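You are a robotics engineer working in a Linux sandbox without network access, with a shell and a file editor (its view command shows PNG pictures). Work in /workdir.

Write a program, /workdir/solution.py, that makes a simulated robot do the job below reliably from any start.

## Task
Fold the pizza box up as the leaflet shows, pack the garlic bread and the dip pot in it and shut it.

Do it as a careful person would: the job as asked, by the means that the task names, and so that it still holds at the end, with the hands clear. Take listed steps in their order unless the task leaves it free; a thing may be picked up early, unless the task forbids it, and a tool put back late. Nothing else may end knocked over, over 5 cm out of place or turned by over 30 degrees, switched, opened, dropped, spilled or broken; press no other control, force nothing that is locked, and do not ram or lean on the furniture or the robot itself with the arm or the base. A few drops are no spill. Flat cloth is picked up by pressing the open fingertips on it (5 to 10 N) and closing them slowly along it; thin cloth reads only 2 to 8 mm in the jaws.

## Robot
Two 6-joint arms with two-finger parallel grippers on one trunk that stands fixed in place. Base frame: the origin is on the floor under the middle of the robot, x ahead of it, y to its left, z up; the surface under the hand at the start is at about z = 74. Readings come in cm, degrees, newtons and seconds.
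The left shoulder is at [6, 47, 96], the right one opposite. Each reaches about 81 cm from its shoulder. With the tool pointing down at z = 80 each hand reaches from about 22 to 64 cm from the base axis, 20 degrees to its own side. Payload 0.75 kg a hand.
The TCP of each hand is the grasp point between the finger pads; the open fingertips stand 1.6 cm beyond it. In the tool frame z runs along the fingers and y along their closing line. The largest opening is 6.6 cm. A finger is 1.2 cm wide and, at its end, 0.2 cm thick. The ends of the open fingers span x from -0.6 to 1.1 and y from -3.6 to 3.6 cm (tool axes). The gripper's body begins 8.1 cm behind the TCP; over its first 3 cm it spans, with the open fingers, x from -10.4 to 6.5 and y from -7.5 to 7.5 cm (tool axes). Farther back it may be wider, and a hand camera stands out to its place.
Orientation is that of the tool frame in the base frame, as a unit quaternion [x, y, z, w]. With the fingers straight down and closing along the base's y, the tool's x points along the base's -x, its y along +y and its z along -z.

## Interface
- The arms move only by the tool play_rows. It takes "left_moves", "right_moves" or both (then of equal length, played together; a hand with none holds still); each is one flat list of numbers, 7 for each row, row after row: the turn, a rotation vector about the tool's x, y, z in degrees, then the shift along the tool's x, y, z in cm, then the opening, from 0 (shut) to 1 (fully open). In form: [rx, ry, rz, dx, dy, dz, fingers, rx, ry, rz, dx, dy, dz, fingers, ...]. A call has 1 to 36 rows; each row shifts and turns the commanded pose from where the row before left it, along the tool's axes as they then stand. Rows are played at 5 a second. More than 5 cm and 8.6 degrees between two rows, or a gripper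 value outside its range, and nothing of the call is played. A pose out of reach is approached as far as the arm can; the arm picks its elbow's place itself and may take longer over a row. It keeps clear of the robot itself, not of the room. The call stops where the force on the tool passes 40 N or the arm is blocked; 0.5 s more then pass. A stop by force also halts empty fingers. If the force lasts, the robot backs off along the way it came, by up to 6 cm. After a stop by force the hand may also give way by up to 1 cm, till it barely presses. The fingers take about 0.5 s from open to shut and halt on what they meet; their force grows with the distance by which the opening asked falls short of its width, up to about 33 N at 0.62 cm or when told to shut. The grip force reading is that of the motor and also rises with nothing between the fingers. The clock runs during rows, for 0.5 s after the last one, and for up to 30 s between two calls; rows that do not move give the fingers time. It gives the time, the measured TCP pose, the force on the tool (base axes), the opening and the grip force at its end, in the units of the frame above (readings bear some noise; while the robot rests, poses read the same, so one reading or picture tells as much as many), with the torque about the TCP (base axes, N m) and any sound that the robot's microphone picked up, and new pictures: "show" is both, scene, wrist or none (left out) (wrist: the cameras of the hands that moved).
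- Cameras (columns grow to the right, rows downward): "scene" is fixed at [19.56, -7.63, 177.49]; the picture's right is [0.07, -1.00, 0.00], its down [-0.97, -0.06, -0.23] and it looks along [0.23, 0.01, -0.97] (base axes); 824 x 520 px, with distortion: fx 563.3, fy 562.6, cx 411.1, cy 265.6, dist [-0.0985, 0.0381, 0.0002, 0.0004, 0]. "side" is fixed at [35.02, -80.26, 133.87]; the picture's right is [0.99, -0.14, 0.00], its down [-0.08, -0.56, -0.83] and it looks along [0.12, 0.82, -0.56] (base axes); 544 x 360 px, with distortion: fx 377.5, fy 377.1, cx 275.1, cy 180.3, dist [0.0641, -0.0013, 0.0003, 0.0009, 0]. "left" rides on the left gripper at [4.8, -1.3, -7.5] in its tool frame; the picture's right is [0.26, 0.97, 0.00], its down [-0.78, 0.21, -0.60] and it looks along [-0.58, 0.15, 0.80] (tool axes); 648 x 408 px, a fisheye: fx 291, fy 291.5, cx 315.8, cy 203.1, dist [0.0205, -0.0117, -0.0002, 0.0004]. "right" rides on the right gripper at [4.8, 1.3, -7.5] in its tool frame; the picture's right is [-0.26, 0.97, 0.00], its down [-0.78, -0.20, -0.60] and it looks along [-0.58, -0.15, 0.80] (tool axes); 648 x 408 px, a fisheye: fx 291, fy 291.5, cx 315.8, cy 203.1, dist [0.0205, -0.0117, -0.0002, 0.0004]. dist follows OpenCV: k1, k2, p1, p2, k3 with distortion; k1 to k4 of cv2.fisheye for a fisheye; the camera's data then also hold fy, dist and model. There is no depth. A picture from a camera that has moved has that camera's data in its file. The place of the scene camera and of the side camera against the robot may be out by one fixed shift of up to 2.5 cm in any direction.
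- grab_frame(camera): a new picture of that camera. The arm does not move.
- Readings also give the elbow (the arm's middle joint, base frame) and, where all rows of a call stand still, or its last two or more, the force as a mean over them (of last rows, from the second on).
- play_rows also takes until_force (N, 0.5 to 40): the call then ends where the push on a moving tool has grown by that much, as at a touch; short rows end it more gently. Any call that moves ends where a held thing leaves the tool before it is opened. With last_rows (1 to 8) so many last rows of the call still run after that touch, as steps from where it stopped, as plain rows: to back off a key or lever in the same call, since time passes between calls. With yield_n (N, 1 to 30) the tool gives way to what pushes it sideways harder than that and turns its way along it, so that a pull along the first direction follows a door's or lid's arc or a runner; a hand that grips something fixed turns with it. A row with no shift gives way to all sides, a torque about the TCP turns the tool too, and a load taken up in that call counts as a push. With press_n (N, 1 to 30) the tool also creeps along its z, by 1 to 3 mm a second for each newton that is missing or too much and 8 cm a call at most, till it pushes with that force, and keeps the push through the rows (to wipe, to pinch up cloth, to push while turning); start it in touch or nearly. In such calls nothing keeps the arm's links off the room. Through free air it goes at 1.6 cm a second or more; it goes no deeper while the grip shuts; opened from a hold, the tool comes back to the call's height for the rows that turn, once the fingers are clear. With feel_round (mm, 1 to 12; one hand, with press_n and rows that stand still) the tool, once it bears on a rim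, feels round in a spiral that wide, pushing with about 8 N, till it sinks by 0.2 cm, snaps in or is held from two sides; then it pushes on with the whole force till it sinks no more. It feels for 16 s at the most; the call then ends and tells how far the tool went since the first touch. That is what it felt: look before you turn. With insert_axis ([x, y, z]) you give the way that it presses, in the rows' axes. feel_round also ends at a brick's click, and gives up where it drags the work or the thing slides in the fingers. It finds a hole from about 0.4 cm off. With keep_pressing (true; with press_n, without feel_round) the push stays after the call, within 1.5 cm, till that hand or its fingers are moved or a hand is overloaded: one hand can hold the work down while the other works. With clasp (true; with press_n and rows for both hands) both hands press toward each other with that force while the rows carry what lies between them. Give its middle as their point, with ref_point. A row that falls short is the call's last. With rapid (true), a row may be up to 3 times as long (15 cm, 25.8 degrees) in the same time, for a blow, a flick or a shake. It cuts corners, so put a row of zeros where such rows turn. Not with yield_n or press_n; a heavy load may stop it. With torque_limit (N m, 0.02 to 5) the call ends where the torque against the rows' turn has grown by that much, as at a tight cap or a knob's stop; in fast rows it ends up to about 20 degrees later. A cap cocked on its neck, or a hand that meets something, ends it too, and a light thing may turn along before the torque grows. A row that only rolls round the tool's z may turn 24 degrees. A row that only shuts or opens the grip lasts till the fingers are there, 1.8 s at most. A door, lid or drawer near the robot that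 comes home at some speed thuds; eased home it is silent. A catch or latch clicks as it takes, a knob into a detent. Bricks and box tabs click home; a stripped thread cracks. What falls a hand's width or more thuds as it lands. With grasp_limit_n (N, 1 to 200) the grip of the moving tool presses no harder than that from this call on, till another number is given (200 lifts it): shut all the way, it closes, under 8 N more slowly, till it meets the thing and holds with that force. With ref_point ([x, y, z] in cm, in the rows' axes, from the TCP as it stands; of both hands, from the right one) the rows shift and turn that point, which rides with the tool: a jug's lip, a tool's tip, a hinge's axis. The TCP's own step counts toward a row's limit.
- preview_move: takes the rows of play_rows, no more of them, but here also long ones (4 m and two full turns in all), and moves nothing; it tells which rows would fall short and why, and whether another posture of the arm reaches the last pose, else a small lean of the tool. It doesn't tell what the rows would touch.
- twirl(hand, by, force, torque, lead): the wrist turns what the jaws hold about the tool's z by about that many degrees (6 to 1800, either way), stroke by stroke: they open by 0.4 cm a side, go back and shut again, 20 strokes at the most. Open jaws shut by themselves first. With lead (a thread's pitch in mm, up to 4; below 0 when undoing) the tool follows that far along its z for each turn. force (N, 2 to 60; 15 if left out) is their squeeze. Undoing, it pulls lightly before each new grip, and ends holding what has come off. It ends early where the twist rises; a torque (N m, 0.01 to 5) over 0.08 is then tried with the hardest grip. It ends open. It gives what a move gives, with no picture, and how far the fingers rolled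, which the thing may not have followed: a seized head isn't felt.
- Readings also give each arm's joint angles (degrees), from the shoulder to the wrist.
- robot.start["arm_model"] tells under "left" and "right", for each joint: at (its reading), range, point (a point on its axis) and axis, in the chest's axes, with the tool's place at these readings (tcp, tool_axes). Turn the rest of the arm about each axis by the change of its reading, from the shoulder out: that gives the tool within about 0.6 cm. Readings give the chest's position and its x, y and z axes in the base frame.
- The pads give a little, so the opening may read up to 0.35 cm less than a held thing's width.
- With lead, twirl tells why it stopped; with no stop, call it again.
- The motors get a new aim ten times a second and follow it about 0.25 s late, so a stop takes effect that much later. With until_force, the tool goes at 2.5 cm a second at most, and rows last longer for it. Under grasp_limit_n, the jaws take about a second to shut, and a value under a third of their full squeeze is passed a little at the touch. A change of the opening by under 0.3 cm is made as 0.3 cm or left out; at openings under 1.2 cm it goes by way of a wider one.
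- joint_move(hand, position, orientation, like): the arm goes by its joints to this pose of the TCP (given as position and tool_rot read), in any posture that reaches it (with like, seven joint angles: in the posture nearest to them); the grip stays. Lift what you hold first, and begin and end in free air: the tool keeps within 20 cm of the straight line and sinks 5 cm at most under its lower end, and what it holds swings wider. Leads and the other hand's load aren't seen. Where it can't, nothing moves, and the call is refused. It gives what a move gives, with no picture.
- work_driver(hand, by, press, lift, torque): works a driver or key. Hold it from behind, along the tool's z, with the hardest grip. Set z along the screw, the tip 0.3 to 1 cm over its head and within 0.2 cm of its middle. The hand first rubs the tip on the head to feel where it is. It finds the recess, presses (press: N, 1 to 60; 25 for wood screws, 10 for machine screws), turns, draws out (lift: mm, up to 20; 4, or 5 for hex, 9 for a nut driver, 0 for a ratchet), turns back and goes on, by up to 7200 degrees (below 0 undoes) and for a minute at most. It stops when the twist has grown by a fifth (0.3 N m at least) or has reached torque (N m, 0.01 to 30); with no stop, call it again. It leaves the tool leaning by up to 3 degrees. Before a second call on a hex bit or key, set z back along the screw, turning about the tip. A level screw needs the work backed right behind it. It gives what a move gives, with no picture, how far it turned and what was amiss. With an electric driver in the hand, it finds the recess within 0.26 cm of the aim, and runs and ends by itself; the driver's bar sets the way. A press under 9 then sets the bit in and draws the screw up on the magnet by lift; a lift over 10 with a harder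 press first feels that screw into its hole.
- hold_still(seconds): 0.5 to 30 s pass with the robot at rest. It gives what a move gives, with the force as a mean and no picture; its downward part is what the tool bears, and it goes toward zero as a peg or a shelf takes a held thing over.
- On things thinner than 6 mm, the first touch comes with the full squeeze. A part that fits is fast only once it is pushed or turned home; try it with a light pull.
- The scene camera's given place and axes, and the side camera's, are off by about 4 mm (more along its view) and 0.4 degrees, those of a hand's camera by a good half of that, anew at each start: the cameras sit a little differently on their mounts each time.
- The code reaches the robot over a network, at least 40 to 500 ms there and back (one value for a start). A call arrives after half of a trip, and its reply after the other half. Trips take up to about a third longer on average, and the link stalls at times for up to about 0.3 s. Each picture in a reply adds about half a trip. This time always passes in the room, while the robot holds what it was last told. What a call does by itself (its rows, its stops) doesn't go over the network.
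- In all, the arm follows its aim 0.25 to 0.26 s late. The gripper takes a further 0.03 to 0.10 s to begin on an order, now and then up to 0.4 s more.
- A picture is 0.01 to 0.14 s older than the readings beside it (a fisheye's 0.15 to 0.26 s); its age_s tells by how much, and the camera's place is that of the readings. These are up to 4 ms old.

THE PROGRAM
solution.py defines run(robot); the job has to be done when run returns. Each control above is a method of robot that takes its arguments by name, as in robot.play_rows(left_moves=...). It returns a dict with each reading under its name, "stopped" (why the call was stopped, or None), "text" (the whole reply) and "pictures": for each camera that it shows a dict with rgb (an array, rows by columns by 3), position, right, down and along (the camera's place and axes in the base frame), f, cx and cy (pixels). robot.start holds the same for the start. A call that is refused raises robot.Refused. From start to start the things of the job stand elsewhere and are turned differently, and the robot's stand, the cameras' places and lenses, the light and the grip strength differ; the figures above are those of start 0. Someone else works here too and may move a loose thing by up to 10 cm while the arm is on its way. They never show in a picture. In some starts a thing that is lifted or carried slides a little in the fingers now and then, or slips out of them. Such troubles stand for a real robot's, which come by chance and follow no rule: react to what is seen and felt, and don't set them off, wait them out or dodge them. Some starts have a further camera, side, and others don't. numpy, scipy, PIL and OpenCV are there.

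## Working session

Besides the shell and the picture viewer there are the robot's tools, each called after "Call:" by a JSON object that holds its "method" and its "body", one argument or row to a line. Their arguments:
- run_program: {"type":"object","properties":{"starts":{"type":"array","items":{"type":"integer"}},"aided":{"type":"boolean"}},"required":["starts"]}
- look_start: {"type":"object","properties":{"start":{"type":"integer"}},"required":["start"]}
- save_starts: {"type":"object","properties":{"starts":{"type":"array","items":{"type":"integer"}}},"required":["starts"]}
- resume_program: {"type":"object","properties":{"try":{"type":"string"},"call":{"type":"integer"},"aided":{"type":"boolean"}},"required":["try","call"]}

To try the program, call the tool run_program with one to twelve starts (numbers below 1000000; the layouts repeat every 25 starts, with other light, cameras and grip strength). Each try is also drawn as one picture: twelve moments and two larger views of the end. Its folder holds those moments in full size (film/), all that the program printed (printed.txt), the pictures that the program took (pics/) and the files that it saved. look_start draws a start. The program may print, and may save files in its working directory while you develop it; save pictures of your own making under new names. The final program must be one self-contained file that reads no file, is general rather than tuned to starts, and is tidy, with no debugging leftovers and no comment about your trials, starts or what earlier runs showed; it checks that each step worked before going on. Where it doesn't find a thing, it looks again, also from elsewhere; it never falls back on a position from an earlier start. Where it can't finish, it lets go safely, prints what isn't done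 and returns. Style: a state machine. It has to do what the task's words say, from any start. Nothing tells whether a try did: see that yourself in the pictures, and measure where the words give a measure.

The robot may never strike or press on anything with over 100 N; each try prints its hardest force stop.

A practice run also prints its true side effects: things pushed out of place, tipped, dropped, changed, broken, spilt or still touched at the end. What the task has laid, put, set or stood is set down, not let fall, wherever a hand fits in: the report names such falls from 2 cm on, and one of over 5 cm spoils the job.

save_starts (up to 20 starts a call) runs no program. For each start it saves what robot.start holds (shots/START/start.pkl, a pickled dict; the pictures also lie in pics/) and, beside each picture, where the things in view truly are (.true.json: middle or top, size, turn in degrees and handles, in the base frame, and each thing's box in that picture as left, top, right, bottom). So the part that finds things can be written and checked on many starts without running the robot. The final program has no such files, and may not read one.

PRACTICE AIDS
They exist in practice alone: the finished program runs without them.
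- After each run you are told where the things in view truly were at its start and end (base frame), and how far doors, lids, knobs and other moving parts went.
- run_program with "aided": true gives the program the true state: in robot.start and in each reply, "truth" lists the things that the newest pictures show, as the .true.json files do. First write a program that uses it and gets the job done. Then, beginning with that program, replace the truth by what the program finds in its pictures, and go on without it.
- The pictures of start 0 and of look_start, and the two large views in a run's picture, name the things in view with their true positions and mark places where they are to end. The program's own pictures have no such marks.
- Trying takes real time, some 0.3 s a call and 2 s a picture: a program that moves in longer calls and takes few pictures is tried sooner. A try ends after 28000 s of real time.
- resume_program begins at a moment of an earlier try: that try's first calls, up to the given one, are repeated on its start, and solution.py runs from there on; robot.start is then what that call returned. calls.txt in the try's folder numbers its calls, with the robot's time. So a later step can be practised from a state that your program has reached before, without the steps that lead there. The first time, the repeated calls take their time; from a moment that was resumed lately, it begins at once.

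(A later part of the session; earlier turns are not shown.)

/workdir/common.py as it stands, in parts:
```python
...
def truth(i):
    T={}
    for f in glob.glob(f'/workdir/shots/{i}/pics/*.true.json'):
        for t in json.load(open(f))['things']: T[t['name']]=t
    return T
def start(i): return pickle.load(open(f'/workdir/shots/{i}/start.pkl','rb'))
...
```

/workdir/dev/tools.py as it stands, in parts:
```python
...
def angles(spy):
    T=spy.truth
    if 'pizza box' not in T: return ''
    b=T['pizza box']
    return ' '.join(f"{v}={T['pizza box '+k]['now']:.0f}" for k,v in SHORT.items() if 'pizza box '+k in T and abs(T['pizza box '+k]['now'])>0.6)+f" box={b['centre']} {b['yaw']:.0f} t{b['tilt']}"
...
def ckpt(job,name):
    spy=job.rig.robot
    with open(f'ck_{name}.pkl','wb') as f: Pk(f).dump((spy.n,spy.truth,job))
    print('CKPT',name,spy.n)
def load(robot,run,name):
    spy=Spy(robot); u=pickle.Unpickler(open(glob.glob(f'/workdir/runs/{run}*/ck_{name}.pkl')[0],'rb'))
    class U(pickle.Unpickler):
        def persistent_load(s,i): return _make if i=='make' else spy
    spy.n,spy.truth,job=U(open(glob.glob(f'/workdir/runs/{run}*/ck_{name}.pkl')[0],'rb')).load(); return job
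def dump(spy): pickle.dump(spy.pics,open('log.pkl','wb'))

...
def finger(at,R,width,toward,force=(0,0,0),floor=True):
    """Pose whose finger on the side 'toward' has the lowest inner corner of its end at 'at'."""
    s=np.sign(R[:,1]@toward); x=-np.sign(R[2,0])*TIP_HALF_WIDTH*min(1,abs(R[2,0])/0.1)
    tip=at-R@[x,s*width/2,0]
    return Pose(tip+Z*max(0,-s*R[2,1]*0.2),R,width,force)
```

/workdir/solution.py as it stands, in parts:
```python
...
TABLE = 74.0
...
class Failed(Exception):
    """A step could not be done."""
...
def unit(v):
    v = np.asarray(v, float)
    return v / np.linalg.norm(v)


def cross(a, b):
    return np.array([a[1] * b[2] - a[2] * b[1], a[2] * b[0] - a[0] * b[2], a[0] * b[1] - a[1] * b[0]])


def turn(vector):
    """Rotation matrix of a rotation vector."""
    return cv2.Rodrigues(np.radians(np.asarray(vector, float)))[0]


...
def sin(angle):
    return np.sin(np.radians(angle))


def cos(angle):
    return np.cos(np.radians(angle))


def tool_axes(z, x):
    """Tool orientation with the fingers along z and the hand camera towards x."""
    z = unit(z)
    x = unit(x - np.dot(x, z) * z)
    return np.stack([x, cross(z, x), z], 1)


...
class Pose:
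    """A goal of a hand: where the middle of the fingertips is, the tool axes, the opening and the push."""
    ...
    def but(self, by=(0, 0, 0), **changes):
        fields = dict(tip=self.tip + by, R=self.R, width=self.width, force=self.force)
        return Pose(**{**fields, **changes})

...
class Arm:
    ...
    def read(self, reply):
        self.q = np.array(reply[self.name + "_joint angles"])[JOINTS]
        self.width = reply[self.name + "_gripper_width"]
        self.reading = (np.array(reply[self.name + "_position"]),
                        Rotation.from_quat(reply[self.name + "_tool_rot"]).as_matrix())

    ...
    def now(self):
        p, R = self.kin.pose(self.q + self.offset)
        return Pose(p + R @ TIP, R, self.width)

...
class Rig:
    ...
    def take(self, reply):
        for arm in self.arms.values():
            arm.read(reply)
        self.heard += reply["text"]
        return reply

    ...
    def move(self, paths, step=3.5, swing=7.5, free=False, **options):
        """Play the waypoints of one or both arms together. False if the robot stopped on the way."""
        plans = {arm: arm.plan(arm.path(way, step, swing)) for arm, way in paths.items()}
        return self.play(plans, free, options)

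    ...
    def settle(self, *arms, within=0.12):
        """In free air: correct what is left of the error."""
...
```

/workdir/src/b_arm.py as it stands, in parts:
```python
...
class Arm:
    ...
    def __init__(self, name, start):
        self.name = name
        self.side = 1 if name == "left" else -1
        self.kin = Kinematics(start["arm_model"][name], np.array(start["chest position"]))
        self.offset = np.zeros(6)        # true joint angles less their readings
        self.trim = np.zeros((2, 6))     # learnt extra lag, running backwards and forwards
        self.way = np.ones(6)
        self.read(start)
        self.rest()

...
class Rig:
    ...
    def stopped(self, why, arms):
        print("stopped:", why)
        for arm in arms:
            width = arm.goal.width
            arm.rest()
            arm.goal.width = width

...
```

Call:
{"method": "resume_program", "body": {
  "try": "016_start8",
  "call": 24,
  "aided": true
}}

```text
start 8: the program ran to its end; ended at 118 s after 76 calls; force stops 4, the hardest at 40 N; side effects: none; picture: runs/018_start8/film.png
truly, at the start (base frame, cm): pizza box middle [43.6, 6.7, 74.1], turned 178.0 degrees; garlic bread middle [45.6, 40.9, 75.2], turned -121.0 degrees; pizza box inside top [43.6, 6.5, 74.3], turned 178.0 degrees; dip pot middle [56.0, -35.7, 75.1], turned 123.0 degrees; pizza box right front ear middle [32.4, 19.3, 74.1], turned to -0.0 degrees (shut 90.0, open 0.0); pizza box front wall middle [44.0, 18.8, 74.1], turned to -0.0 degrees (shut 90.0, open 0.0); pizza box wall top middle [44.1, 21.6, 74.1], turned to -0.0 degrees (shut 90.0, open 0.0); pizza box inner wall middle [44.2, 24.3, 74.1], turned to 0.0 degrees (shut 90.0, open 0.0); pizza box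 right side middle [32.0, 7.1, 74.1], turned to 0.0 degrees (shut 90.0, open 0.0); pizza box right back ear middle [31.6, -5.0, 74.1], turned to 0.0 degrees (shut 90.0, open 0.0); pizza box left front ear middle [55.6, 18.5, 74.1], turned to -0.0 degrees (shut 90.0, open 0.0); pizza box right lid wing middle [32.2, -17.0, 74.1], turned to 0.0 degrees (shut 90.0, open 0.0); pizza box back wall middle [43.2, -5.4, 74.1], turned to -0.0 degrees (shut 90.0, open 0.0); pizza box lid middle [42.8, -17.0, 74.1], turned to 0.0 degrees (shut 90.0, open 0.0); pizza box left side middle [55.2, 6.3, 74.1], turned to 0.0 degrees (shut 90.0, open 0.0); pizza box left back ear middle [54.8, -5.8, 74.1], turned to 0.0 degrees (shut 90.0, open 0.0)
truly, at the end (base frame, cm): pizza box middle [51.2, 5.6, 74.2], turned 169.0 degrees; garlic bread middle [45.6, 40.9, 75.2], turned -121.0 degrees; pizza box inside top [51.2, 5.4, 74.3], turned 169.0 degrees; dip pot middle [56.0, -35.7, 75.1], turned 123.0 degrees; pizza box right side middle [39.8, 7.9, 74.2], turned to 0.0 degrees (shut 90.0, open 0.0); pizza box back wall middle [48.8, -6.3, 74.2], turned to -0.0 degrees (shut 90.0, open 0.0); pizza box right back ear middle [37.4, -4.0, 74.2], turned to 0.0 degrees (shut 90.0, open 0.0); pizza box right front ear middle [42.3, 19.9, 74.2], turned to 0.0 degrees (shut 90.0, open 0.0); pizza box front wall middle [53.6, 17.5, 74.1], turned to 0.0 degrees (shut 90.0, open 0.0); pizza box left back ear middle [60.2, -8.6, 74.2], turned to 0.0 degrees (shut 90.0, open 0.0); pizza box left side middle [62.6, 3.3, 74.2], turned to 0.0 degrees (shut 90.0, open 0.0); pizza box wall top middle [54.2, 20.2, 74.2], turned to 0.0 degrees (shut 90.0, open 0.0); pizza box lid middle [46.5, -17.7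, 74.1], turned to 0.0 degrees (shut 90.0, open 0.0); pizza box right lid wing middle [36.0, -15.9, 74.2], turned to 0.0 degrees (shut 90.0, open 0.0); pizza box inner wall middle [54.7, 22.9, 74.2], turned to 0.0 degrees (shut 90.0, open 0.0); pizza box left lid wing middle [56.8, -20.1, 74.2], turned to 0.0 degrees (shut 90.0, open 0.0)
truly, parts that move: pizza box right front ear turns from 90 (shut) to 0 (open) degrees: -0 at the start, -0 to -0 on the way, 0 at the end; pizza box front wall turns from 90 (shut) to 0 (open) degrees: -0 at the start, -0 to 0.2 on the way, 0 at the end; pizza box wall top turns from 90 (shut) to 0 (open) degrees: -0 at the start, -0 to -0 on the way, 0 at the end; pizza box inner wall turns from 90 (shut) to 0 (open) degrees: 0 at the start, 0 to 0 on the way, 0 at the end; pizza box right side turns from 90 (shut) to 0 (open) degrees: 0 at the start, 0 to 5.6 on the way, 0 at the end; pizza box right back ear turns from 90 (shut) to 0 (open) degrees: 0 at the start, 0 to 0 on the way, 0 at the end; pizza box left front ear turns from 90 (shut) to 0 (open) degrees: -0 at the start, -0 to -0 on the way, 0 at the end; pizza box right lid wing turns from 90 (shut) to 0 (open) degrees: 0 at the start, 0 to 0 on the way, 0 at the end
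 box=[45.1, 7.2, 74.1] 179 t0
CKPT in 25
5 1.0 3 (14.81,0.11 0.0) (14.25,0.13 0.0) (14.04,0.08 0.0) (14.04,0.23 1.3) (14.04,0.26 1.9) (14.12,0.35 2.8) (14.12,0.58 5.6) (13.72,1.05 0.5) (13.47,1.49 0.5) (13.18,2.13 0.5)  box=[45.6, 6.9, 74.1] 177 t0
   TEXT 43 stops so far: 1, the hardest at 40 N
   TEXT 43 stopped in row 5 (left hand): the force on the tool passed its limit at 40 N (the readings are from after the stop); the commanded pose is now the measured one
stopped: stopped in row 5 (left hand): the force on the tool passed its limit at 40 N (the readings are from after the stop); the commanded pose is now the measured one
5 1.0 12 (14.91,0.07 0.5) (14.91,0.07 0.5) (14.03,0.38 0.6) (13.83,0.90 0.6) (13.71,1.17 0.6) (13.69,1.41 0.6) (13.73,1.65 0.6) (13.65,1.93 0.6) (13.52,2.61 0.6) (13.39,3.18 0.6)  box=[46.8, 6.6, 74.1] 176 t0
5 0.4 12 (14.70,0.04 0.6) (14.63,0.10 0.6) (14.39,0.10 0.6) (14.03,0.55 0.6) (14.06,0.63 0.6) (14.06,0.79 0.6) (13.97,1.04 0.6) (13.90,1.40 0.6) (13.83,1.80 0.6) (13.68,2.34 0.6)  box=[47.2, 6.5, 74.2] 175 t0
   TEXT 73 stops so far: 2, the hardest at 40 N
stopped: stopped in row 5 (left hand): the force on the tool passed its limit at 40 N (the readings are from after the stop); the commanded pose is now the measured one
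20 1.0 12 (14.76,0.11 0.6) (14.69,0.17 0.6) (14.14,0.14 0.2) (14.26,0.14 0.2) (14.21,0.32 0.2) (14.17,0.55 0.2)  box=[48.3, 6.1, 74.2] 173 t0
   TEXT 84 stops so far: 3, the hardest at 40 N
   TEXT 84 stopped in row 4 (left hand): the force on the tool passed its limit at 40 N (the readings are from after the stop); the commanded pose is now the measured one
stopped: stopped in row 4 (left hand): the force on the tool passed its limit at 40 N (the readings are from after the stop); the commanded pose is now the measured one
35 1.0 12 (14.78,0.17 0.2) (14.81,0.23 0.2) (14.08,0.25 0.1) (14.04,0.30 0.1) (14.07,0.44 0.1) (13.98,0.83 0.1)  box=[49.4, 6.0, 74.2] 172 t0
   TEXT 95 stops so far: 4, the hardest at 40 N
   TEXT 95 stopped in row 3 (left hand): the force on the tool passed its limit at 40 N (the readings are from after the stop); the commanded pose is now the measured one
stopped: stopped in row 3 (left hand): the force on the tool passed its limit at 40 N (the readings are from after the stop); the commanded pose is now the measured one
35 1.8 12 (14.85,0.24 0.1) (14.85,0.25 0.1) (14.12,0.21 0.1) (14.15,0.26 0.0) (14.10,0.40 0.0) (14.07,0.63 0.0)  box=[51.2, 5.6, 74.2] 169 t0
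```

```bash
cd /workdir && cat > dev/e6.py <<'EOF'
def run(robot):
    job=load(robot,'018','in'); rig=job.rig; spy=rig.robot; F,L=rig.arms['left'],rig.arms['right']
    def frame():
        b=spy.truth['pizza box']; return np.r_[job.place[:2]+np.array(b['centre'][:2])-job.t0[:2],TABLE],turn(Z*b['yaw'])
    o,B=frame(); U,V=B[:,0],B[:,1]; W=lambda u,v,w:o+B@[u,v,w]; N=-V
    R=tool_axes(-Z-0.12*N,-X); P=lambda r,w,f=0,wd=6.6:finger(W(11.2,-r,w),R,6.6,N,-f*Z).but(width=wd)
    def st():
        n=F.now(); s=np.sign(n.R[:,1]@N); c=(n.tip+n.R[:,1]*s*n.width/2-frame()[0])@frame()[1]
        return f"({-c[1]:.2f},{c[2]:.2f} {spy.truth['pizza box right front ear']['now']} {spy.truth['pizza box right side']['now']})"
    out=[]
    rig.move({F:[P(16,6),P(16,0.6)]},free=True); rig.settle(F)
    rig.move({F:[P(16,0.0),P(16,0,3)]},step=.3); out.append(st())
    rig.move({F:[P(14.7,0,2)]},step=.4); out.append(st())
    A=lambda a,r=5.3:P(9.32+r*cos(a),6*sin(a))
    for a in (0,3,6,10,15,20,30,40,50,60):
        rig.move({F:[A(a)]},step=.5); out.append(st())
    print(*out,angles(spy))
    rig.move({F:[P(17,4)]},step=1); print(angles(spy))
    dump(spy)
EOF
cat src/[a-c]_*.py dev/tools.py dev/e4.py dev/e6.py > solution.py
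```

```text
(no output)
```

Call:
{"method": "resume_program", "body": {
  "try": "018_start8",
  "call": 25,
  "aided": true
}}

```text
start 8: the program ran to its end; ended at 56 s after 17 calls; force stops 0; side effects: pizza box is still touched; picture: runs/019_start8/film.png
truly, at the start (base frame, cm): pizza box middle [43.6, 6.7, 74.1], turned 178.0 degrees; garlic bread middle [45.6, 40.9, 75.2], turned -121.0 degrees; pizza box inside top [43.6, 6.5, 74.3], turned 178.0 degrees; dip pot middle [56.0, -35.7, 75.1], turned 123.0 degrees; pizza box right front ear middle [32.4, 19.3, 74.1], turned to -0.0 degrees (shut 90.0, open 0.0); pizza box front wall middle [44.0, 18.8, 74.1], turned to -0.0 degrees (shut 90.0, open 0.0); pizza box wall top middle [44.1, 21.6, 74.1], turned to -0.0 degrees (shut 90.0, open 0.0); pizza box inner wall middle [44.2, 24.3, 74.1], turned to 0.0 degrees (shut 90.0, open 0.0); pizza box right side middle [32.0, 7.1, 74.1], turned to 0.0 degrees (shut 90.0, open 0.0); pizza box right back ear middle [31.6, -5.0, 74.1], turned to 0.0 degrees (shut 90.0, open 0.0); pizza box left front ear middle [55.6, 18.5, 74.1], turned to -0.0 degrees (shut 90.0, open 0.0); pizza box right lid wing middle [32.2, -17.0, 74.1], turned to 0.0 degrees (shut 90.0, open 0.0); pizza box back wall middle [43.2, -5.4, 74.1], turned to -0.0 degrees (shut 90.0, open 0.0); pizza box lid middle [42.8, -17.0, 74.1], turned to 0.0 degrees (shut 90.0, open 0.0); pizza box left side middle [55.2, 6.3, 74.1], turned to 0.0 degrees (shut 90.0, open 0.0); pizza box left back ear middle [54.8, -5.8, 74.1], turned to 0.0 degrees (shut 90.0, open 0.0)
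truly, at the end (base frame, cm): pizza box middle [45.2, 6.9, 74.1], turned 179.0 degrees; garlic bread middle [45.6, 40.9, 75.2], turned -121.0 degrees; pizza box inside top [45.2, 6.8, 74.3], turned 179.0 degrees; dip pot middle [56.0, -35.7, 75.1], turned 123.0 degrees; pizza box right front ear middle [33.9, 19.1, 75.5], turned to 27.6 degrees (shut 90.0, open 0.0); pizza box back wall middle [45.0, -5.2, 74.1], turned to 0.0 degrees (shut 90.0, open 0.0); pizza box wall top middle [45.6, 21.8, 74.2], turned to -0.0 degrees (shut 90.0, open 0.0); pizza box front wall middle [45.5, 19.1, 74.2], turned to 0.1 degrees (shut 90.0, open 0.0); pizza box left back ear middle [56.6, -5.4, 74.2], turned to 0.0 degrees (shut 90.0, open 0.0); pizza box inner wall middle [45.6, 24.6, 74.2], turned to -0.0 degrees (shut 90.0, open 0.0); pizza box left side middle [56.9, 6.7, 74.2], turned to 0.0 degrees (shut 90.0, open 0.0); pizza box right back ear middle [33.4, -4.9, 74.2], turned to 0.0 degrees (shut 90.0, open 0.0); pizza box right side middle [33.6, 7.2, 74.1], turned to 0.0 degrees (shut 90.0, open 0.0); pizza box lid middle [44.7, -16.8, 74.1], turned to -0.0 degrees (shut 90.0, open 0.0); pizza box left lid wing middle [55.3, -17.4, 74.2], turned to 0.0 degrees (shut 90.0, open 0.0); pizza box right lid wing middle [34.1, -16.9, 74.2], turned to 0.0 degrees (shut 90.0, open 0.0)
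truly, parts that move: pizza box right front ear turns from 90 (shut) to 0 (open) degrees: -0 at the start, -0 to 60.8 on the way, 27.6 at the end; pizza box front wall turns from 90 (shut) to 0 (open) degrees: -0 at the start, -0 to 0.2 on the way, 0.1 at the end; pizza box wall top turns from 90 (shut) to 0 (open) degrees: -0 at the start, -0 to -0 on the way, -0 at the end; pizza box inner wall turns from 90 (shut) to 0 (open) degrees: 0 at the start, 0 to 0 on the way, -0 at the end; pizza box right side turns from 90 (shut) to 0 (open) degrees: 0 at the start, 0 to 0.1 on the way, 0 at the end; pizza box right back ear turns from 90 (shut) to 0 (open) degrees: 0 at the start, 0 to 0 on the way, 0 at the end; pizza box left front ear turns from 90 (shut) to 0 (open) degrees: -0 at the start, -0 to -0 on the way, 0 at the end; pizza box right lid wing turns from 90 (shut) to 0 (open) degrees: 0 at the start, 0 to 0 on the way, 0 at the end
(16.10,0.07 0.0 0.0) (15.35,0.07 0.0 0.0) (15.36,0.06 -0.0 0.0) (15.33,0.06 0.0 0.0) (15.33,0.39 3.0 0.0) (15.30,0.73 6.3 0.0) (15.23,1.30 12.1 0.0) (15.12,1.68 15.8 0.0) (14.76,2.61 25.2 0.0) (14.17,3.72 37.9 0.0) (13.32,4.67 50.3 0.0) (12.43,5.32 60.8 0.0) Rfe=61 box=[45.2, 6.9, 74.1] 179 t0
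Rfe=28 box=[45.2, 6.9, 74.1] 179 t0
```

```bash
cd /workdir && python3 - <<'EOF'
s=open('dev/e6.py').read()
s=s.replace("""    dump(spy)""","""    ear=lambda:spy.truth['pizza box right front ear']['now']
    ckpt(job,'ear')
    R2=tool_axes(-Z-0.6*N,-X); Q=lambda a,r=4.5,off=0.35:Pose(W(11.5,-9.32-r*cos(a)-off*sin(a),.15+r*sin(a)-off*cos(a)),R2,0)
    rig.move({F:[Pose(W(11.5,-18,4),R2,0),Pose(W(11.5,-18,1),R2,0),Q(20)]},step=1.5)
    last=20
    for a,hold in ((60,0),(60,15),(75,0),(90,0),(90,0),(110,0),(130,0),(130,15),(150,0)):
        rig.move({F:[Q(x) for x in np.arange(last,a+1,10)]+[Q(a)]},step=1.5); e=[ear()]
        if hold: rig.take(spy.hold_still(seconds=hold)); e.append(ear())
        last=max(15,a-65)
        rig.move({F:[Q(x) for x in np.arange(a,last-1,-10)]},step=1.5); print(a,hold,e,ear())
    for i in range(2): rig.take(spy.hold_still(seconds=20)); print(ear())
    dump(spy)""").replace("""    for a in (0,3,6,10,15,20,30,40,50,60):
        rig.move({F:[A(a)]},step=.5); out.append(st())""","""    rig.move({F:[A(a) for a in (0,3,6,10,15,20,30,40,45)]},step=.8); out.append(st())""")
open('dev/e6.py','w').write(s)
EOF
cat src/[a-c]_*.py dev/tools.py dev/e4.py dev/e6.py > solution.py
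```

```text
(no output)
```

Call:
{"method": "resume_program", "body": {
  "try": "018_start8",
  "call": 25,
  "aided": true
}}

```text
start 8: the program ran to its end; ended at 164 s after 31 calls; force stops 0; side effects: pizza box is still touched; pizza box right front ear is still touched; picture: runs/020_start8/film.png
truly, at the start (base frame, cm): pizza box middle [43.6, 6.7, 74.1], turned 178.0 degrees; garlic bread middle [45.6, 40.9, 75.2], turned -121.0 degrees; pizza box inside top [43.6, 6.5, 74.3], turned 178.0 degrees; dip pot middle [56.0, -35.7, 75.1], turned 123.0 degrees; pizza box right front ear middle [32.4, 19.3, 74.1], turned to -0.0 degrees (shut 90.0, open 0.0); pizza box front wall middle [44.0, 18.8, 74.1], turned to -0.0 degrees (shut 90.0, open 0.0); pizza box wall top middle [44.1, 21.6, 74.1], turned to -0.0 degrees (shut 90.0, open 0.0); pizza box inner wall middle [44.2, 24.3, 74.1], turned to 0.0 degrees (shut 90.0, open 0.0); pizza box right side middle [32.0, 7.1, 74.1], turned to 0.0 degrees (shut 90.0, open 0.0); pizza box right back ear middle [31.6, -5.0, 74.1], turned to 0.0 degrees (shut 90.0, open 0.0); pizza box left front ear middle [55.6, 18.5, 74.1], turned to -0.0 degrees (shut 90.0, open 0.0); pizza box right lid wing middle [32.2, -17.0, 74.1], turned to 0.0 degrees (shut 90.0, open 0.0); pizza box back wall middle [43.2, -5.4, 74.1], turned to -0.0 degrees (shut 90.0, open 0.0); pizza box lid middle [42.8, -17.0, 74.1], turned to 0.0 degrees (shut 90.0, open 0.0); pizza box left side middle [55.2, 6.3, 74.1], turned to 0.0 degrees (shut 90.0, open 0.0); pizza box left back ear middle [54.8, -5.8, 74.1], turned to 0.0 degrees (shut 90.0, open 0.0)
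truly, at the end (base frame, cm): pizza box middle [45.4, 6.6, 74.1], turned 180.0 degrees; garlic bread middle [45.6, 40.9, 75.2], turned -121.0 degrees; pizza box inside top [45.4, 6.4, 74.3], turned 180.0 degrees; dip pot middle [56.0, -35.7, 75.1], turned 123.0 degrees; pizza box right front ear middle [33.8, 16.5, 77.0], turned to 78.8 degrees (shut 90.0, open 0.0); pizza box back wall middle [45.3, -5.5, 74.1], turned to 0.0 degrees (shut 90.0, open 0.0); pizza box front wall middle [45.4, 18.7, 74.2], turned to 0.1 degrees (shut 90.0, open 0.0); pizza box left back ear middle [56.9, -5.5, 74.2], turned to 0.0 degrees (shut 90.0, open 0.0); pizza box right side middle [33.8, 6.6, 74.2], turned to 0.0 degrees (shut 90.0, open 0.0); pizza box left side middle [57.0, 6.6, 74.2], turned to 0.0 degrees (shut 90.0, open 0.0); pizza box wall top middle [45.4, 21.5, 74.2], turned to -0.0 degrees (shut 90.0, open 0.0); pizza box right back ear middle [33.7, -5.4, 74.2], turned to 0.0 degrees (shut 90.0, open 0.0); pizza box inner wall middle [45.5, 24.3, 74.2], turned to -0.0 degrees (shut 90.0, open 0.0); pizza box lid middle [45.3, -17.1, 74.1], turned to -0.0 degrees (shut 90.0, open 0.0); pizza box left lid wing middle [55.9, -17.5, 74.2], turned to 0.0 degrees (shut 90.0, open 0.0); pizza box right lid wing middle [34.7, -17.4, 74.2], turned to 0.0 degrees (shut 90.0, open 0.0)
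truly, parts that move: pizza box right front ear turns from 90 (shut) to 0 (open) degrees: -0 at the start, -0 to 140.6 on the way, 78.8 at the end; pizza box front wall turns from 90 (shut) to 0 (open) degrees: -0 at the start, -0 to 0.2 on the way, 0.1 at the end; pizza box wall top turns from 90 (shut) to 0 (open) degrees: -0 at the start, -0 to -0 on the way, -0 at the end; pizza box inner wall turns from 90 (shut) to 0 (open) degrees: 0 at the start, 0 to 0 on the way, -0 at the end; pizza box right side turns from 90 (shut) to 0 (open) degrees: 0 at the start, 0 to 0.6 on the way, 0 at the end; pizza box right back ear turns from 90 (shut) to 0 (open) degrees: 0 at the start, 0 to 0 on the way, 0 at the end; pizza box left front ear turns from 90 (shut) to 0 (open) degrees: -0 at the start, -0 to -0 on the way, 0 at the end; pizza box right lid wing turns from 90 (shut) to 0 (open) degrees: 0 at the start, 0 to 0 on the way, 0 at the end
(16.10,0.07 0.0 0.0) (15.31,0.06 -0.0 0.0) (13.63,4.33 45.4 0.2) Rfe=45 box=[45.1, 7.1, 74.1] 179 t0
Rfe=18 box=[45.2, 7.1, 74.1] 179 t0
CKPT ear 33
60 0 [55.0] 25.5
60 15 [55.2, 59.2] 25.0
75 0 [67.3] 25.5
90 0 [80.0] 39.2
90 0 [80.3] 41.4
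110 0 [97.3] 50.1
130 0 [119.0] 63.0
130 15 [120.3, 122.5] 72.3
150 0 [140.6] 78.8
78.1
78.8
```

```bash
cd /workdir && cat > dev/e6.py <<'EOF'
def run(robot):
    job=load(robot,'018','in'); rig=job.rig; spy=rig.robot; F,L=rig.arms['left'],rig.arms['right']
    def frame():
        b=spy.truth['pizza box']; return np.r_[job.place[:2]+np.array(b['centre'][:2])-job.t0[:2],TABLE],turn(Z*b['yaw'])
    o,B=frame(); U,V=B[:,0],B[:,1]; W=lambda u,v,w:o+B@[u,v,w]; N=-V
    R=tool_axes(-Z-0.12*N,-X); P=lambda r,w,f=0,wd=6.6:finger(W(11.2,-r,w),R,6.6,N,-f*Z).but(width=wd)
    def st(tag): print(tag,(F.now().tip-F.goal.tip)@B,np.round(spy.last['left_contact_force']@B),angles(spy))
    rig.move({F:[P(16,6),P(16,0.6)]},free=True); rig.settle(F)
    rig.move({F:[P(16,0.0),P(16,0,3),P(14.7,0,2)]},step=.4)
    A=lambda a,r=5.3:P(9.32+r*cos(a),6*sin(a))
    rig.move({F:[A(a) for a in (0,3,6,10,15,20,27)]},step=.8); st('ear')
    rig.move({F:[P(17,2.7)]},step=1); st('rel')
    D=unit(U-0.5*V); R=tool_axes(-Z-0.9*D,np.cross(Z,D)*np.sign(np.cross(Z,D)@R[:,0]+0.01*np.cross(Z,D)@-V))
    Q=lambda u,v,w,f=0:finger(W(u,v,w),R,6.6,D,-f*Z)
    rig.move({F:[Q(15,-15,2.5),Q(15,-15,0.6)]},free=True); rig.settle(F); ckpt(job,'ear')
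    rig.move({F:[Q(15,-15,0),Q(15,-15,0,2),Q(12.8,-14,0,2)]},step=.5); st('under')
    for v in (-12,-10,-8,-5):
        rig.move({F:[Q(12.8,v,0,2)]},step=.7); st(v)
    ckpt(job,'under')
    A=lambda a,r=3.9:Q(9.17+r*cos(a)+.2*sin(a),-5,.15+r*sin(a)-.15*cos(a))
    last=0
    for a in (10,30,50,70,90,110,130,150,170):
        rig.move({F:[A(x) for x in np.arange(last,a+1,5)]},step=1); st(f'arc{a}')
        rig.move({F:[A(a-10)]},step=1); st('  -10')
        last=a-10
        if a in(90,130,170):
            last=a*.6-25; rig.move({F:[A(x) for x in np.arange(a-10,last,-5)]},step=1); st('  free')
    dump(spy)
EOF
cat src/[a-c]_*.py dev/tools.py dev/e4.py dev/e6.py > solution.py
```

```text
(no output)
```

Call:
{"method": "resume_program", "body": {
  "try": "018_start8",
  "call": 25,
  "aided": true
}}

```text
start 8: the program ran to its end; ended at 98 s after 34 calls; force stops 0; side effects: pizza box is still touched; picture: runs/021_start8/film.png
truly, at the start (base frame, cm): pizza box middle [43.6, 6.7, 74.1], turned 178.0 degrees; garlic bread middle [45.6, 40.9, 75.2], turned -121.0 degrees; pizza box inside top [43.6, 6.5, 74.3], turned 178.0 degrees; dip pot middle [56.0, -35.7, 75.1], turned 123.0 degrees; pizza box right front ear middle [32.4, 19.3, 74.1], turned to -0.0 degrees (shut 90.0, open 0.0); pizza box front wall middle [44.0, 18.8, 74.1], turned to -0.0 degrees (shut 90.0, open 0.0); pizza box wall top middle [44.1, 21.6, 74.1], turned to -0.0 degrees (shut 90.0, open 0.0); pizza box inner wall middle [44.2, 24.3, 74.1], turned to 0.0 degrees (shut 90.0, open 0.0); pizza box right side middle [32.0, 7.1, 74.1], turned to 0.0 degrees (shut 90.0, open 0.0); pizza box right back ear middle [31.6, -5.0, 74.1], turned to 0.0 degrees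 (shut 90.0, open 0.0); pizza box left front ear middle [55.6, 18.5, 74.1], turned to -0.0 degrees (shut 90.0, open 0.0); pizza box right lid wing middle [32.2, -17.0, 74.1], turned to 0.0 degrees (shut 90.0, open 0.0); pizza box back wall middle [43.2, -5.4, 74.1], turned to -0.0 degrees (shut 90.0, open 0.0); pizza box lid middle [42.8, -17.0, 74.1], turned to 0.0 degrees (shut 90.0, open 0.0); pizza box left side middle [55.2, 6.3, 74.1], turned to 0.0 degrees (shut 90.0, open 0.0); pizza box left back ear middle [54.8, -5.8, 74.1], turned to 0.0 degrees (shut 90.0, open 0.0)
truly, at the end (base frame, cm): pizza box middle [45.1, 7.0, 74.1], turned 179.0 degrees; garlic bread middle [45.6, 40.9, 75.2], turned -121.0 degrees; pizza box inside top [45.1, 6.8, 74.3], turned 179.0 degrees; dip pot middle [56.0, -35.7, 75.1], turned 123.0 degrees; pizza box back wall middle [44.9, -5.1, 74.1], turned to 0.0 degrees (shut 90.0, open 0.0); pizza box right side middle [33.5, 7.3, 74.2], turned to 0.4 degrees (shut 90.0, open 0.0); pizza box right front ear middle [33.8, 19.5, 74.5], turned to 6.1 degrees (shut 90.0, open 0.0); pizza box left back ear middle [56.5, -5.3, 74.2], turned to 0.0 degrees (shut 90.0, open 0.0); pizza box left side middle [56.8, 6.8, 74.2], turned to 0.0 degrees (shut 90.0, open 0.0); pizza box right back ear middle [33.3, -4.8, 74.2], turned to 0.0 degrees (shut 90.0, open 0.0); pizza box front wall middle [45.4, 19.1, 74.2], turned to 0.1 degrees (shut 90.0, open 0.0); pizza box wall top middle [45.5, 21.9, 74.2], turned to -0.0 degrees (shut 90.0, open 0.0); pizza box lid middle [44.6, -16.7, 74.1], turned to -0.0 degrees (shut 90.0, open 0.0); pizza box inner wall middle [45.5, 24.7, 74.2], turned to -0.0 degrees (shut 90.0, open 0.0); pizza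 box left lid wing middle [55.3, -17.3, 74.2], turned to 0.0 degrees (shut 90.0, open 0.0); pizza box right lid wing middle [34.0, -16.8, 74.2], turned to 0.0 degrees (shut 90.0, open 0.0)
truly, parts that move: pizza box right front ear turns from 90 (shut) to 0 (open) degrees: -0 at the start, -0 to 24.2 on the way, 6.1 at the end; pizza box front wall turns from 90 (shut) to 0 (open) degrees: -0 at the start, -0 to 0.2 on the way, 0.1 at the end; pizza box wall top turns from 90 (shut) to 0 (open) degrees: -0 at the start, -0 to -0 on the way, -0 at the end; pizza box inner wall turns from 90 (shut) to 0 (open) degrees: 0 at the start, 0 to 0 on the way, -0 at the end; pizza box right side turns from 90 (shut) to 0 (open) degrees: 0 at the start, 0 to 0.4 on the way, 0.4 at the end; pizza box right back ear turns from 90 (shut) to 0 (open) degrees: 0 at the start, 0 to 0 on the way, 0 at the end; pizza box left front ear turns from 90 (shut) to 0 (open) degrees: -0 at the start, -0 to -0 on the way, 0 at the end; pizza box right lid wing turns from 90 (shut) to 0 (open) degrees: 0 at the start, 0 to 0 on the way, 0 at the end
ear [-0.02 -0.71 -0.28] [  4. -10.  -9.] Rfe=24 box=[45.1, 7.1, 74.1] 179 t0
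rel [ 0.1  -0.03 -0.05] [-12.  11.  -7.] Rfe=6 box=[45.1, 7.1, 74.1] 179 t0
   TEXT 33 left hand out of reach, approached as far as the arm can: row 7 (row 7: the arm can't take that pose from this posture; short by 0.3 cm and 6.0 degrees)
stopped: out of reach
CKPT ear 33
stopped: out of reach
under [0. 0. 0.] [-8.  8. -6.] Rfe=6 box=[45.1, 7.1, 74.1] 179 t0
stopped: out of reach
-12 [0. 0. 0.] [-10.   8.  -6.] Rfe=6 box=[45.1, 7.1, 74.1] 179 t0
-10 [-0.24  0.29  0.96] [ 5. -9.  8.] Rfe=6 box=[45.1, 7.1, 74.1] 179 t0
-8 [-0.46  0.4   1.13] [  6. -10.   6.] Rfe=6 box=[45.1, 7.1, 74.1] 179 t0
-5 [-0.34  0.39  1.11] [  6. -10.   6.] Rfe=6 box=[45.1, 7.1, 74.1] 179 t0
CKPT under 38
arc10 [-0.28  0.48  1.22] [ -4.   7. -12.] Rfe=6 box=[45.1, 7.1, 74.1] 179 t0
  -10 [-0.26  0.75  1.6 ] [ 3. -7.  8.] Rfe=6 box=[45.1, 7.1, 74.1] 179 t0
arc30 [-0.4   0.28  1.26] [ 2. -1. -9.] Rfe=6 box=[45.1, 7.1, 74.1] 179 t0
  -10 [-0.13  0.54  1.48] [-3.  2.  5.] Rfe=6 box=[45.1, 7.1, 74.1] 179 t0
arc50 [-0.26  0.43  1.38] [  2.  -0. -10.] Rfe=6 box=[45.1, 7.1, 74.1] 179 t0
  -10 [-0.23  0.36  1.52] [-2.  2.  6.] Rfe=6 box=[45.1, 7.0, 74.1] 179 t0
arc70 [-0.24  0.3   1.27] [ 3.  1. -9.] Rfe=6 box=[45.1, 7.0, 74.1] 179 t0
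  -10 [-0.23  0.71  1.51] [-2. -0.  5.] Rfe=6 box=[45.1, 7.0, 74.1] 179 t0
arc90 [-0.3   0.35  1.47] [ 9. -9.  6.] Rfe=6 box=[45.1, 7.0, 74.1] 179 t0
  -10 [-0.29  0.44  1.27] [-9. 12. -9.] Rfe=6 box=[45.1, 7.0, 74.1] 179 t0
  free [-0.36  0.64  1.5 ] [-3.  2.  6.] Rfe=6 box=[45.1, 7.0, 74.1] 179 t0
arc110 [-0.3   0.43  1.67] [  8. -10.   6.] Rfe=6 box=[45.1, 7.0, 74.1] 179 t0
  -10 [-0.18  0.31  1.54] [-9. 12. -9.] Rfe=6 box=[45.1, 7.0, 74.1] 179 t0
arc130 [-0.34  0.51  1.75] [ 8. -8.  7.] Rfe=6 box=[45.1, 7.0, 74.1] 179 t0
  -10 [-0.19  0.52  1.36] [-10.  11.  -9.] Rfe=6 box=[45.1, 7.0, 74.1] 179 t0
  free [-0.34  0.66  1.56] [-3.  1.  5.] Rfe=6 box=[45.1, 7.0, 74.1] 179 t0
arc150 [-0.41  0.44  1.72] [ 9. -8.  7.] Rfe=6 box=[45.1, 7.0, 74.1] 179 t0
  -10 [-0.25  0.37  1.42] [ -9.  10. -11.] Rfe=6 box=[45.1, 7.0, 74.1] 179 t0
arc170 [-0.57  0.45  1.8 ] [ 8. -8.  8.] Rfe=6 box=[45.1, 7.0, 74.1] 179 t0
  -10 [-0.22  0.53  1.48] [ -9.   9. -10.] Rfe=6 box=[45.1, 7.0, 74.1] 179 t0
  free [-0.35  0.58  1.27] [-8. 11. -8.] Rfe=6 box=[45.1, 7.0, 74.1] 179 t0
```

```bash
cd /workdir && python3 - <<'EOF'
s=open('dev/e6.py').read()
s=s.replace("D=unit(U-0.5*V); R=tool_axes(-Z-0.9*D,np.cross(Z,D)*np.sign(np.cross(Z,D)@R[:,0]+0.01*np.cross(Z,D)@-V))","D=U; R=tool_axes(-Z-0.7*D,-V)")
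open('dev/e6.py','w').write(s)
s=open('src/b_arm.py').read()
s=s.replace('''        print("stopped:", why)
''','''        print("stopped:", why)
        if "reach" in why:
            raise Failed(why)
''')
open('src/b_arm.py','w').write(s)
from common import *
m=start(8)['arm_model']['left']; print(m['range'],m['at'])
EOF
cat src/[a-c]_*.py dev/tools.py dev/e4.py dev/e6.py > solution.py
```

```text
[[-175.0, 175.0], [-104.0, 70.0], [0.0, 0.0], [2.0, 178.0], [-175.0, 175.0], [-105.0, 126.0], [-175.0, 175.0]] [42.61, 16.07, 0.0, 84.34, 0.04, 80.25, 42.48]
```

Call:
{"method": "resume_program", "body": {
  "try": "018_start8",
  "call": 25,
  "aided": true
}}

```text
start 8: the program ran to its end; ended at 101 s after 35 calls; force stops 1, the hardest at 44 N; side effects: pizza box is still touched; picture: runs/022_start8/film.png
truly, at the start (base frame, cm): pizza box middle [43.6, 6.7, 74.1], turned 178.0 degrees; garlic bread middle [45.6, 40.9, 75.2], turned -121.0 degrees; pizza box inside top [43.6, 6.5, 74.3], turned 178.0 degrees; dip pot middle [56.0, -35.7, 75.1], turned 123.0 degrees; pizza box right front ear middle [32.4, 19.3, 74.1], turned to -0.0 degrees (shut 90.0, open 0.0); pizza box front wall middle [44.0, 18.8, 74.1], turned to -0.0 degrees (shut 90.0, open 0.0); pizza box wall top middle [44.1, 21.6, 74.1], turned to -0.0 degrees (shut 90.0, open 0.0); pizza box inner wall middle [44.2, 24.3, 74.1], turned to 0.0 degrees (shut 90.0, open 0.0); pizza box right side middle [32.0, 7.1, 74.1], turned to 0.0 degrees (shut 90.0, open 0.0); pizza box right back ear middle [31.6, -5.0, 74.1], turned to 0.0 degrees (shut 90.0, open 0.0); pizza box left front ear middle [55.6, 18.5, 74.1], turned to -0.0 degrees (shut 90.0, open 0.0);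 pizza box right lid wing middle [32.2, -17.0, 74.1], turned to 0.0 degrees (shut 90.0, open 0.0); pizza box back wall middle [43.2, -5.4, 74.1], turned to -0.0 degrees (shut 90.0, open 0.0); pizza box lid middle [42.8, -17.0, 74.1], turned to 0.0 degrees (shut 90.0, open 0.0); pizza box left side middle [55.2, 6.3, 74.1], turned to 0.0 degrees (shut 90.0, open 0.0); pizza box left back ear middle [54.8, -5.8, 74.1], turned to 0.0 degrees (shut 90.0, open 0.0)
truly, at the end (base frame, cm): pizza box middle [45.8, 7.0, 74.2], turned 177.0 degrees; garlic bread middle [45.6, 40.9, 75.2], turned -121.0 degrees; pizza box inside top [45.8, 6.9, 74.3], turned 177.0 degrees; dip pot middle [56.0, -35.7, 75.1], turned 123.0 degrees; pizza box back wall middle [45.1, -5.1, 74.2], turned to -0.0 degrees (shut 90.0, open 0.0); pizza box right side middle [34.2, 7.7, 74.2], turned to -0.0 degrees (shut 90.0, open 0.0); pizza box right front ear middle [35.0, 19.9, 74.4], turned to 5.7 degrees (shut 90.0, open 0.0); pizza box right back ear middle [33.5, -4.3, 74.2], turned to 0.0 degrees (shut 90.0, open 0.0); pizza box left back ear middle [56.7, -5.7, 74.2], turned to 0.0 degrees (shut 90.0, open 0.0); pizza box left side middle [57.4, 6.3, 74.2], turned to 0.0 degrees (shut 90.0, open 0.0); pizza box front wall middle [46.6, 19.1, 74.2], turned to 0.1 degrees (shut 90.0, open 0.0); pizza box wall top middle [46.7, 21.9, 74.2], turned to -0.0 degrees (shut 90.0, open 0.0); pizza box lid middle [44.4, -16.7, 74.2], turned to 0.0 degrees (shut 90.0, open 0.0); pizza box inner wall middle [46.9, 24.7, 74.2], turned to -0.0 degrees (shut 90.0, open 0.0); pizza box right lid wing middle [33.8, -16.3, 74.2], turned to 0.0 degrees (shut 90.0, open 0.0); pizza box left lid wing middle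 [55.0, -17.6, 74.2], turned to 0.0 degrees (shut 90.0, open 0.0)
truly, parts that move: pizza box right front ear turns from 90 (shut) to 0 (open) degrees: -0 at the start, -0 to 24 on the way, 5.7 at the end; pizza box front wall turns from 90 (shut) to 0 (open) degrees: -0 at the start, -0 to 0.2 on the way, 0.1 at the end; pizza box wall top turns from 90 (shut) to 0 (open) degrees: -0 at the start, -0 to -0 on the way, -0 at the end; pizza box inner wall turns from 90 (shut) to 0 (open) degrees: 0 at the start, 0 to 0 on the way, -0 at the end; pizza box right side turns from 90 (shut) to 0 (open) degrees: 0 at the start, 0 to 0.1 on the way, -0 at the end; pizza box right back ear turns from 90 (shut) to 0 (open) degrees: 0 at the start, 0 to 0 on the way, 0 at the end; pizza box left front ear turns from 90 (shut) to 0 (open) degrees: -0 at the start, -0 to -0 on the way, 0 at the end; pizza box right lid wing turns from 90 (shut) to 0 (open) degrees: 0 at the start, 0 to 0 on the way, 0 at the end
 -8.] Rfe=24 box=[45.1, 7.1, 74.1] 179 t0
rel [ 0.13 -0.06 -0.13] [-12.  10.  -8.] Rfe=6 box=[45.1, 7.1, 74.1] 179 t0
CKPT ear 34
   TEXT 35 stops so far: 1, the hardest at 44 N
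   TEXT 35 stopped in row 7 (left hand): the force on the tool passed its limit at 44 N (the readings are from after the stop); the commanded pose is now the measured one
stopped: stopped in row 7 (left hand): the force on the tool passed its limit at 44 N (the readings are from after the stop); the commanded pose is now the measured one
under [0. 0. 0.] [-2.  6.  3.] Rfe=6 box=[45.1, 7.0, 74.1] 179 t0
-12 [0.13 0.13 0.35] [  5. -11.   7.] Rfe=6 box=[45.7, 7.1, 74.2] 177 t0
-10 [-0.1   0.2   0.45] [  5. -12.   6.] Rfe=6 box=[45.8, 7.1, 74.2] 177 t0
-8 [-0.11  0.11  0.46] [  6. -13.   7.] Rfe=6 box=[45.8, 7.1, 74.2] 177 t0
-5 [-0.1   0.2   0.63] [  5. -12.   5.] Rfe=6 box=[45.8, 7.0, 74.2] 177 t0
CKPT under 39
arc10 [-0.06  0.27  0.74] [ -7.  12. -11.] Rfe=6 box=[45.8, 7.0, 74.2] 177 t0
  -10 [0.01 0.3  0.92] [-0.  3.  5.] Rfe=6 box=[45.8, 7.0, 74.2] 177 t0
arc30 [-0.06  0.18  0.69] [ 1. -1. -9.] Rfe=6 box=[45.8, 7.0, 74.2] 177 t0
  -10 [-0.19  0.35  1.23] [-2.  3.  6.] Rfe=6 box=[45.8, 7.0, 74.2] 177 t0
arc50 [-0.1   0.07  0.55] [  1.  -2. -10.] Rfe=6 box=[45.8, 7.0, 74.2] 177 t0
  -10 [-0.15  0.32  0.83] [-2.  3.  5.] Rfe=6 box=[45.8, 7.0, 74.2] 177 t0
arc70 [-0.08  0.16  0.65] [  1.  -2. -10.] Rfe=6 box=[45.8, 7.0, 74.2] 177 t0
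  -10 [-0.08  0.16  0.75] [-8. 13. -9.] Rfe=6 box=[45.8, 7.0, 74.2] 177 t0
arc90 [-0.03  0.01  0.85] [  8. -12.   4.] Rfe=6 box=[45.8, 7.0, 74.2] 177 t0
  -10 [-0.17  0.07  0.7 ] [-8. 13. -8.] Rfe=6 box=[45.8, 7.0, 74.2] 177 t0
  free [-0.1   0.12  0.79] [-1.  4.  6.] Rfe=6 box=[45.8, 7.0, 74.2] 177 t0
arc110 [0.03 0.01 0.84] [  9. -11.   5.] Rfe=6 box=[45.8, 7.0, 74.2] 177 t0
  -10 [0.02 0.01 0.7 ] [ -9.  13. -10.] Rfe=6 box=[45.8, 7.0, 74.2] 177 t0
arc130 [-0.06  0.08  0.91] [ 9. -9.  6.] Rfe=6 box=[45.8, 7.0, 74.2] 177 t0
  -10 [-0.08  0.14  0.64] [-9. 12. -9.] Rfe=6 box=[45.8, 7.0, 74.2] 177 t0
  free [-0.29  0.08  0.82] [-2.  3.  5.] Rfe=6 box=[45.8, 7.0, 74.2] 177 t0
arc150 [-0.1  -0.05  0.93] [  8. -11.   6.] Rfe=6 box=[45.8, 7.0, 74.2] 177 t0
  -10 [-0.05  0.19  0.76] [ -8.  12. -10.] Rfe=6 box=[45.8, 7.0, 74.2] 177 t0
arc170 [-0.19 -0.04  0.88] [  9. -10.   6.] Rfe=6 box=[45.8, 7.0, 74.2] 177 t0
  -10 [-0.07  0.09  0.68] [-10.  12. -11.] Rfe=6 box=[45.8, 7.0, 74.2] 177 t0
  free [-0.08  0.14  0.82] [-8. 12. -9.] Rfe=6 box=[45.8, 7.0, 74.2] 177 t0
```

```bash
cd /workdir && python3 - <<'EOF'
s=open('dev/e6.py').read()
s=s.replace("(0,3,6,10,15,20,27)","(0,3,6,10,15,20,27,35)").replace("P(17,2.7)","P(17,3.3)")
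s=s.replace("Q(15,-15,0.6)]},free=True); rig.settle(F)","Q(15,-14.7,0.3)]},free=True); rig.settle(F)")
s=s.replace("rig.move({F:[Q(15,-15,0),Q(15,-15,0,2),Q(12.8,-14,0,2)]},step=.5); st('under')","rig.move({F:[Q(12.8,-14.3,0.3)]},step=.5); st('under')")
s=s.replace("rig.move({F:[Q(12.8,v,0,2)]},step=.7); st(v)","rig.move({F:[Q(12.8,v,0.4,0)]},step=.7); st(v)\n    if spy.truth['pizza box right side']['now']<2: return")
s=s.replace("(10,30,50,70,90,110,130,150,170)","(30,60,90,130,150,170)")
open('dev/e6.py','w').write(s)
EOF
cat src/[a-c]_*.py dev/tools.py dev/e4.py dev/e6.py > solution.py
```

```text
(no output)
```

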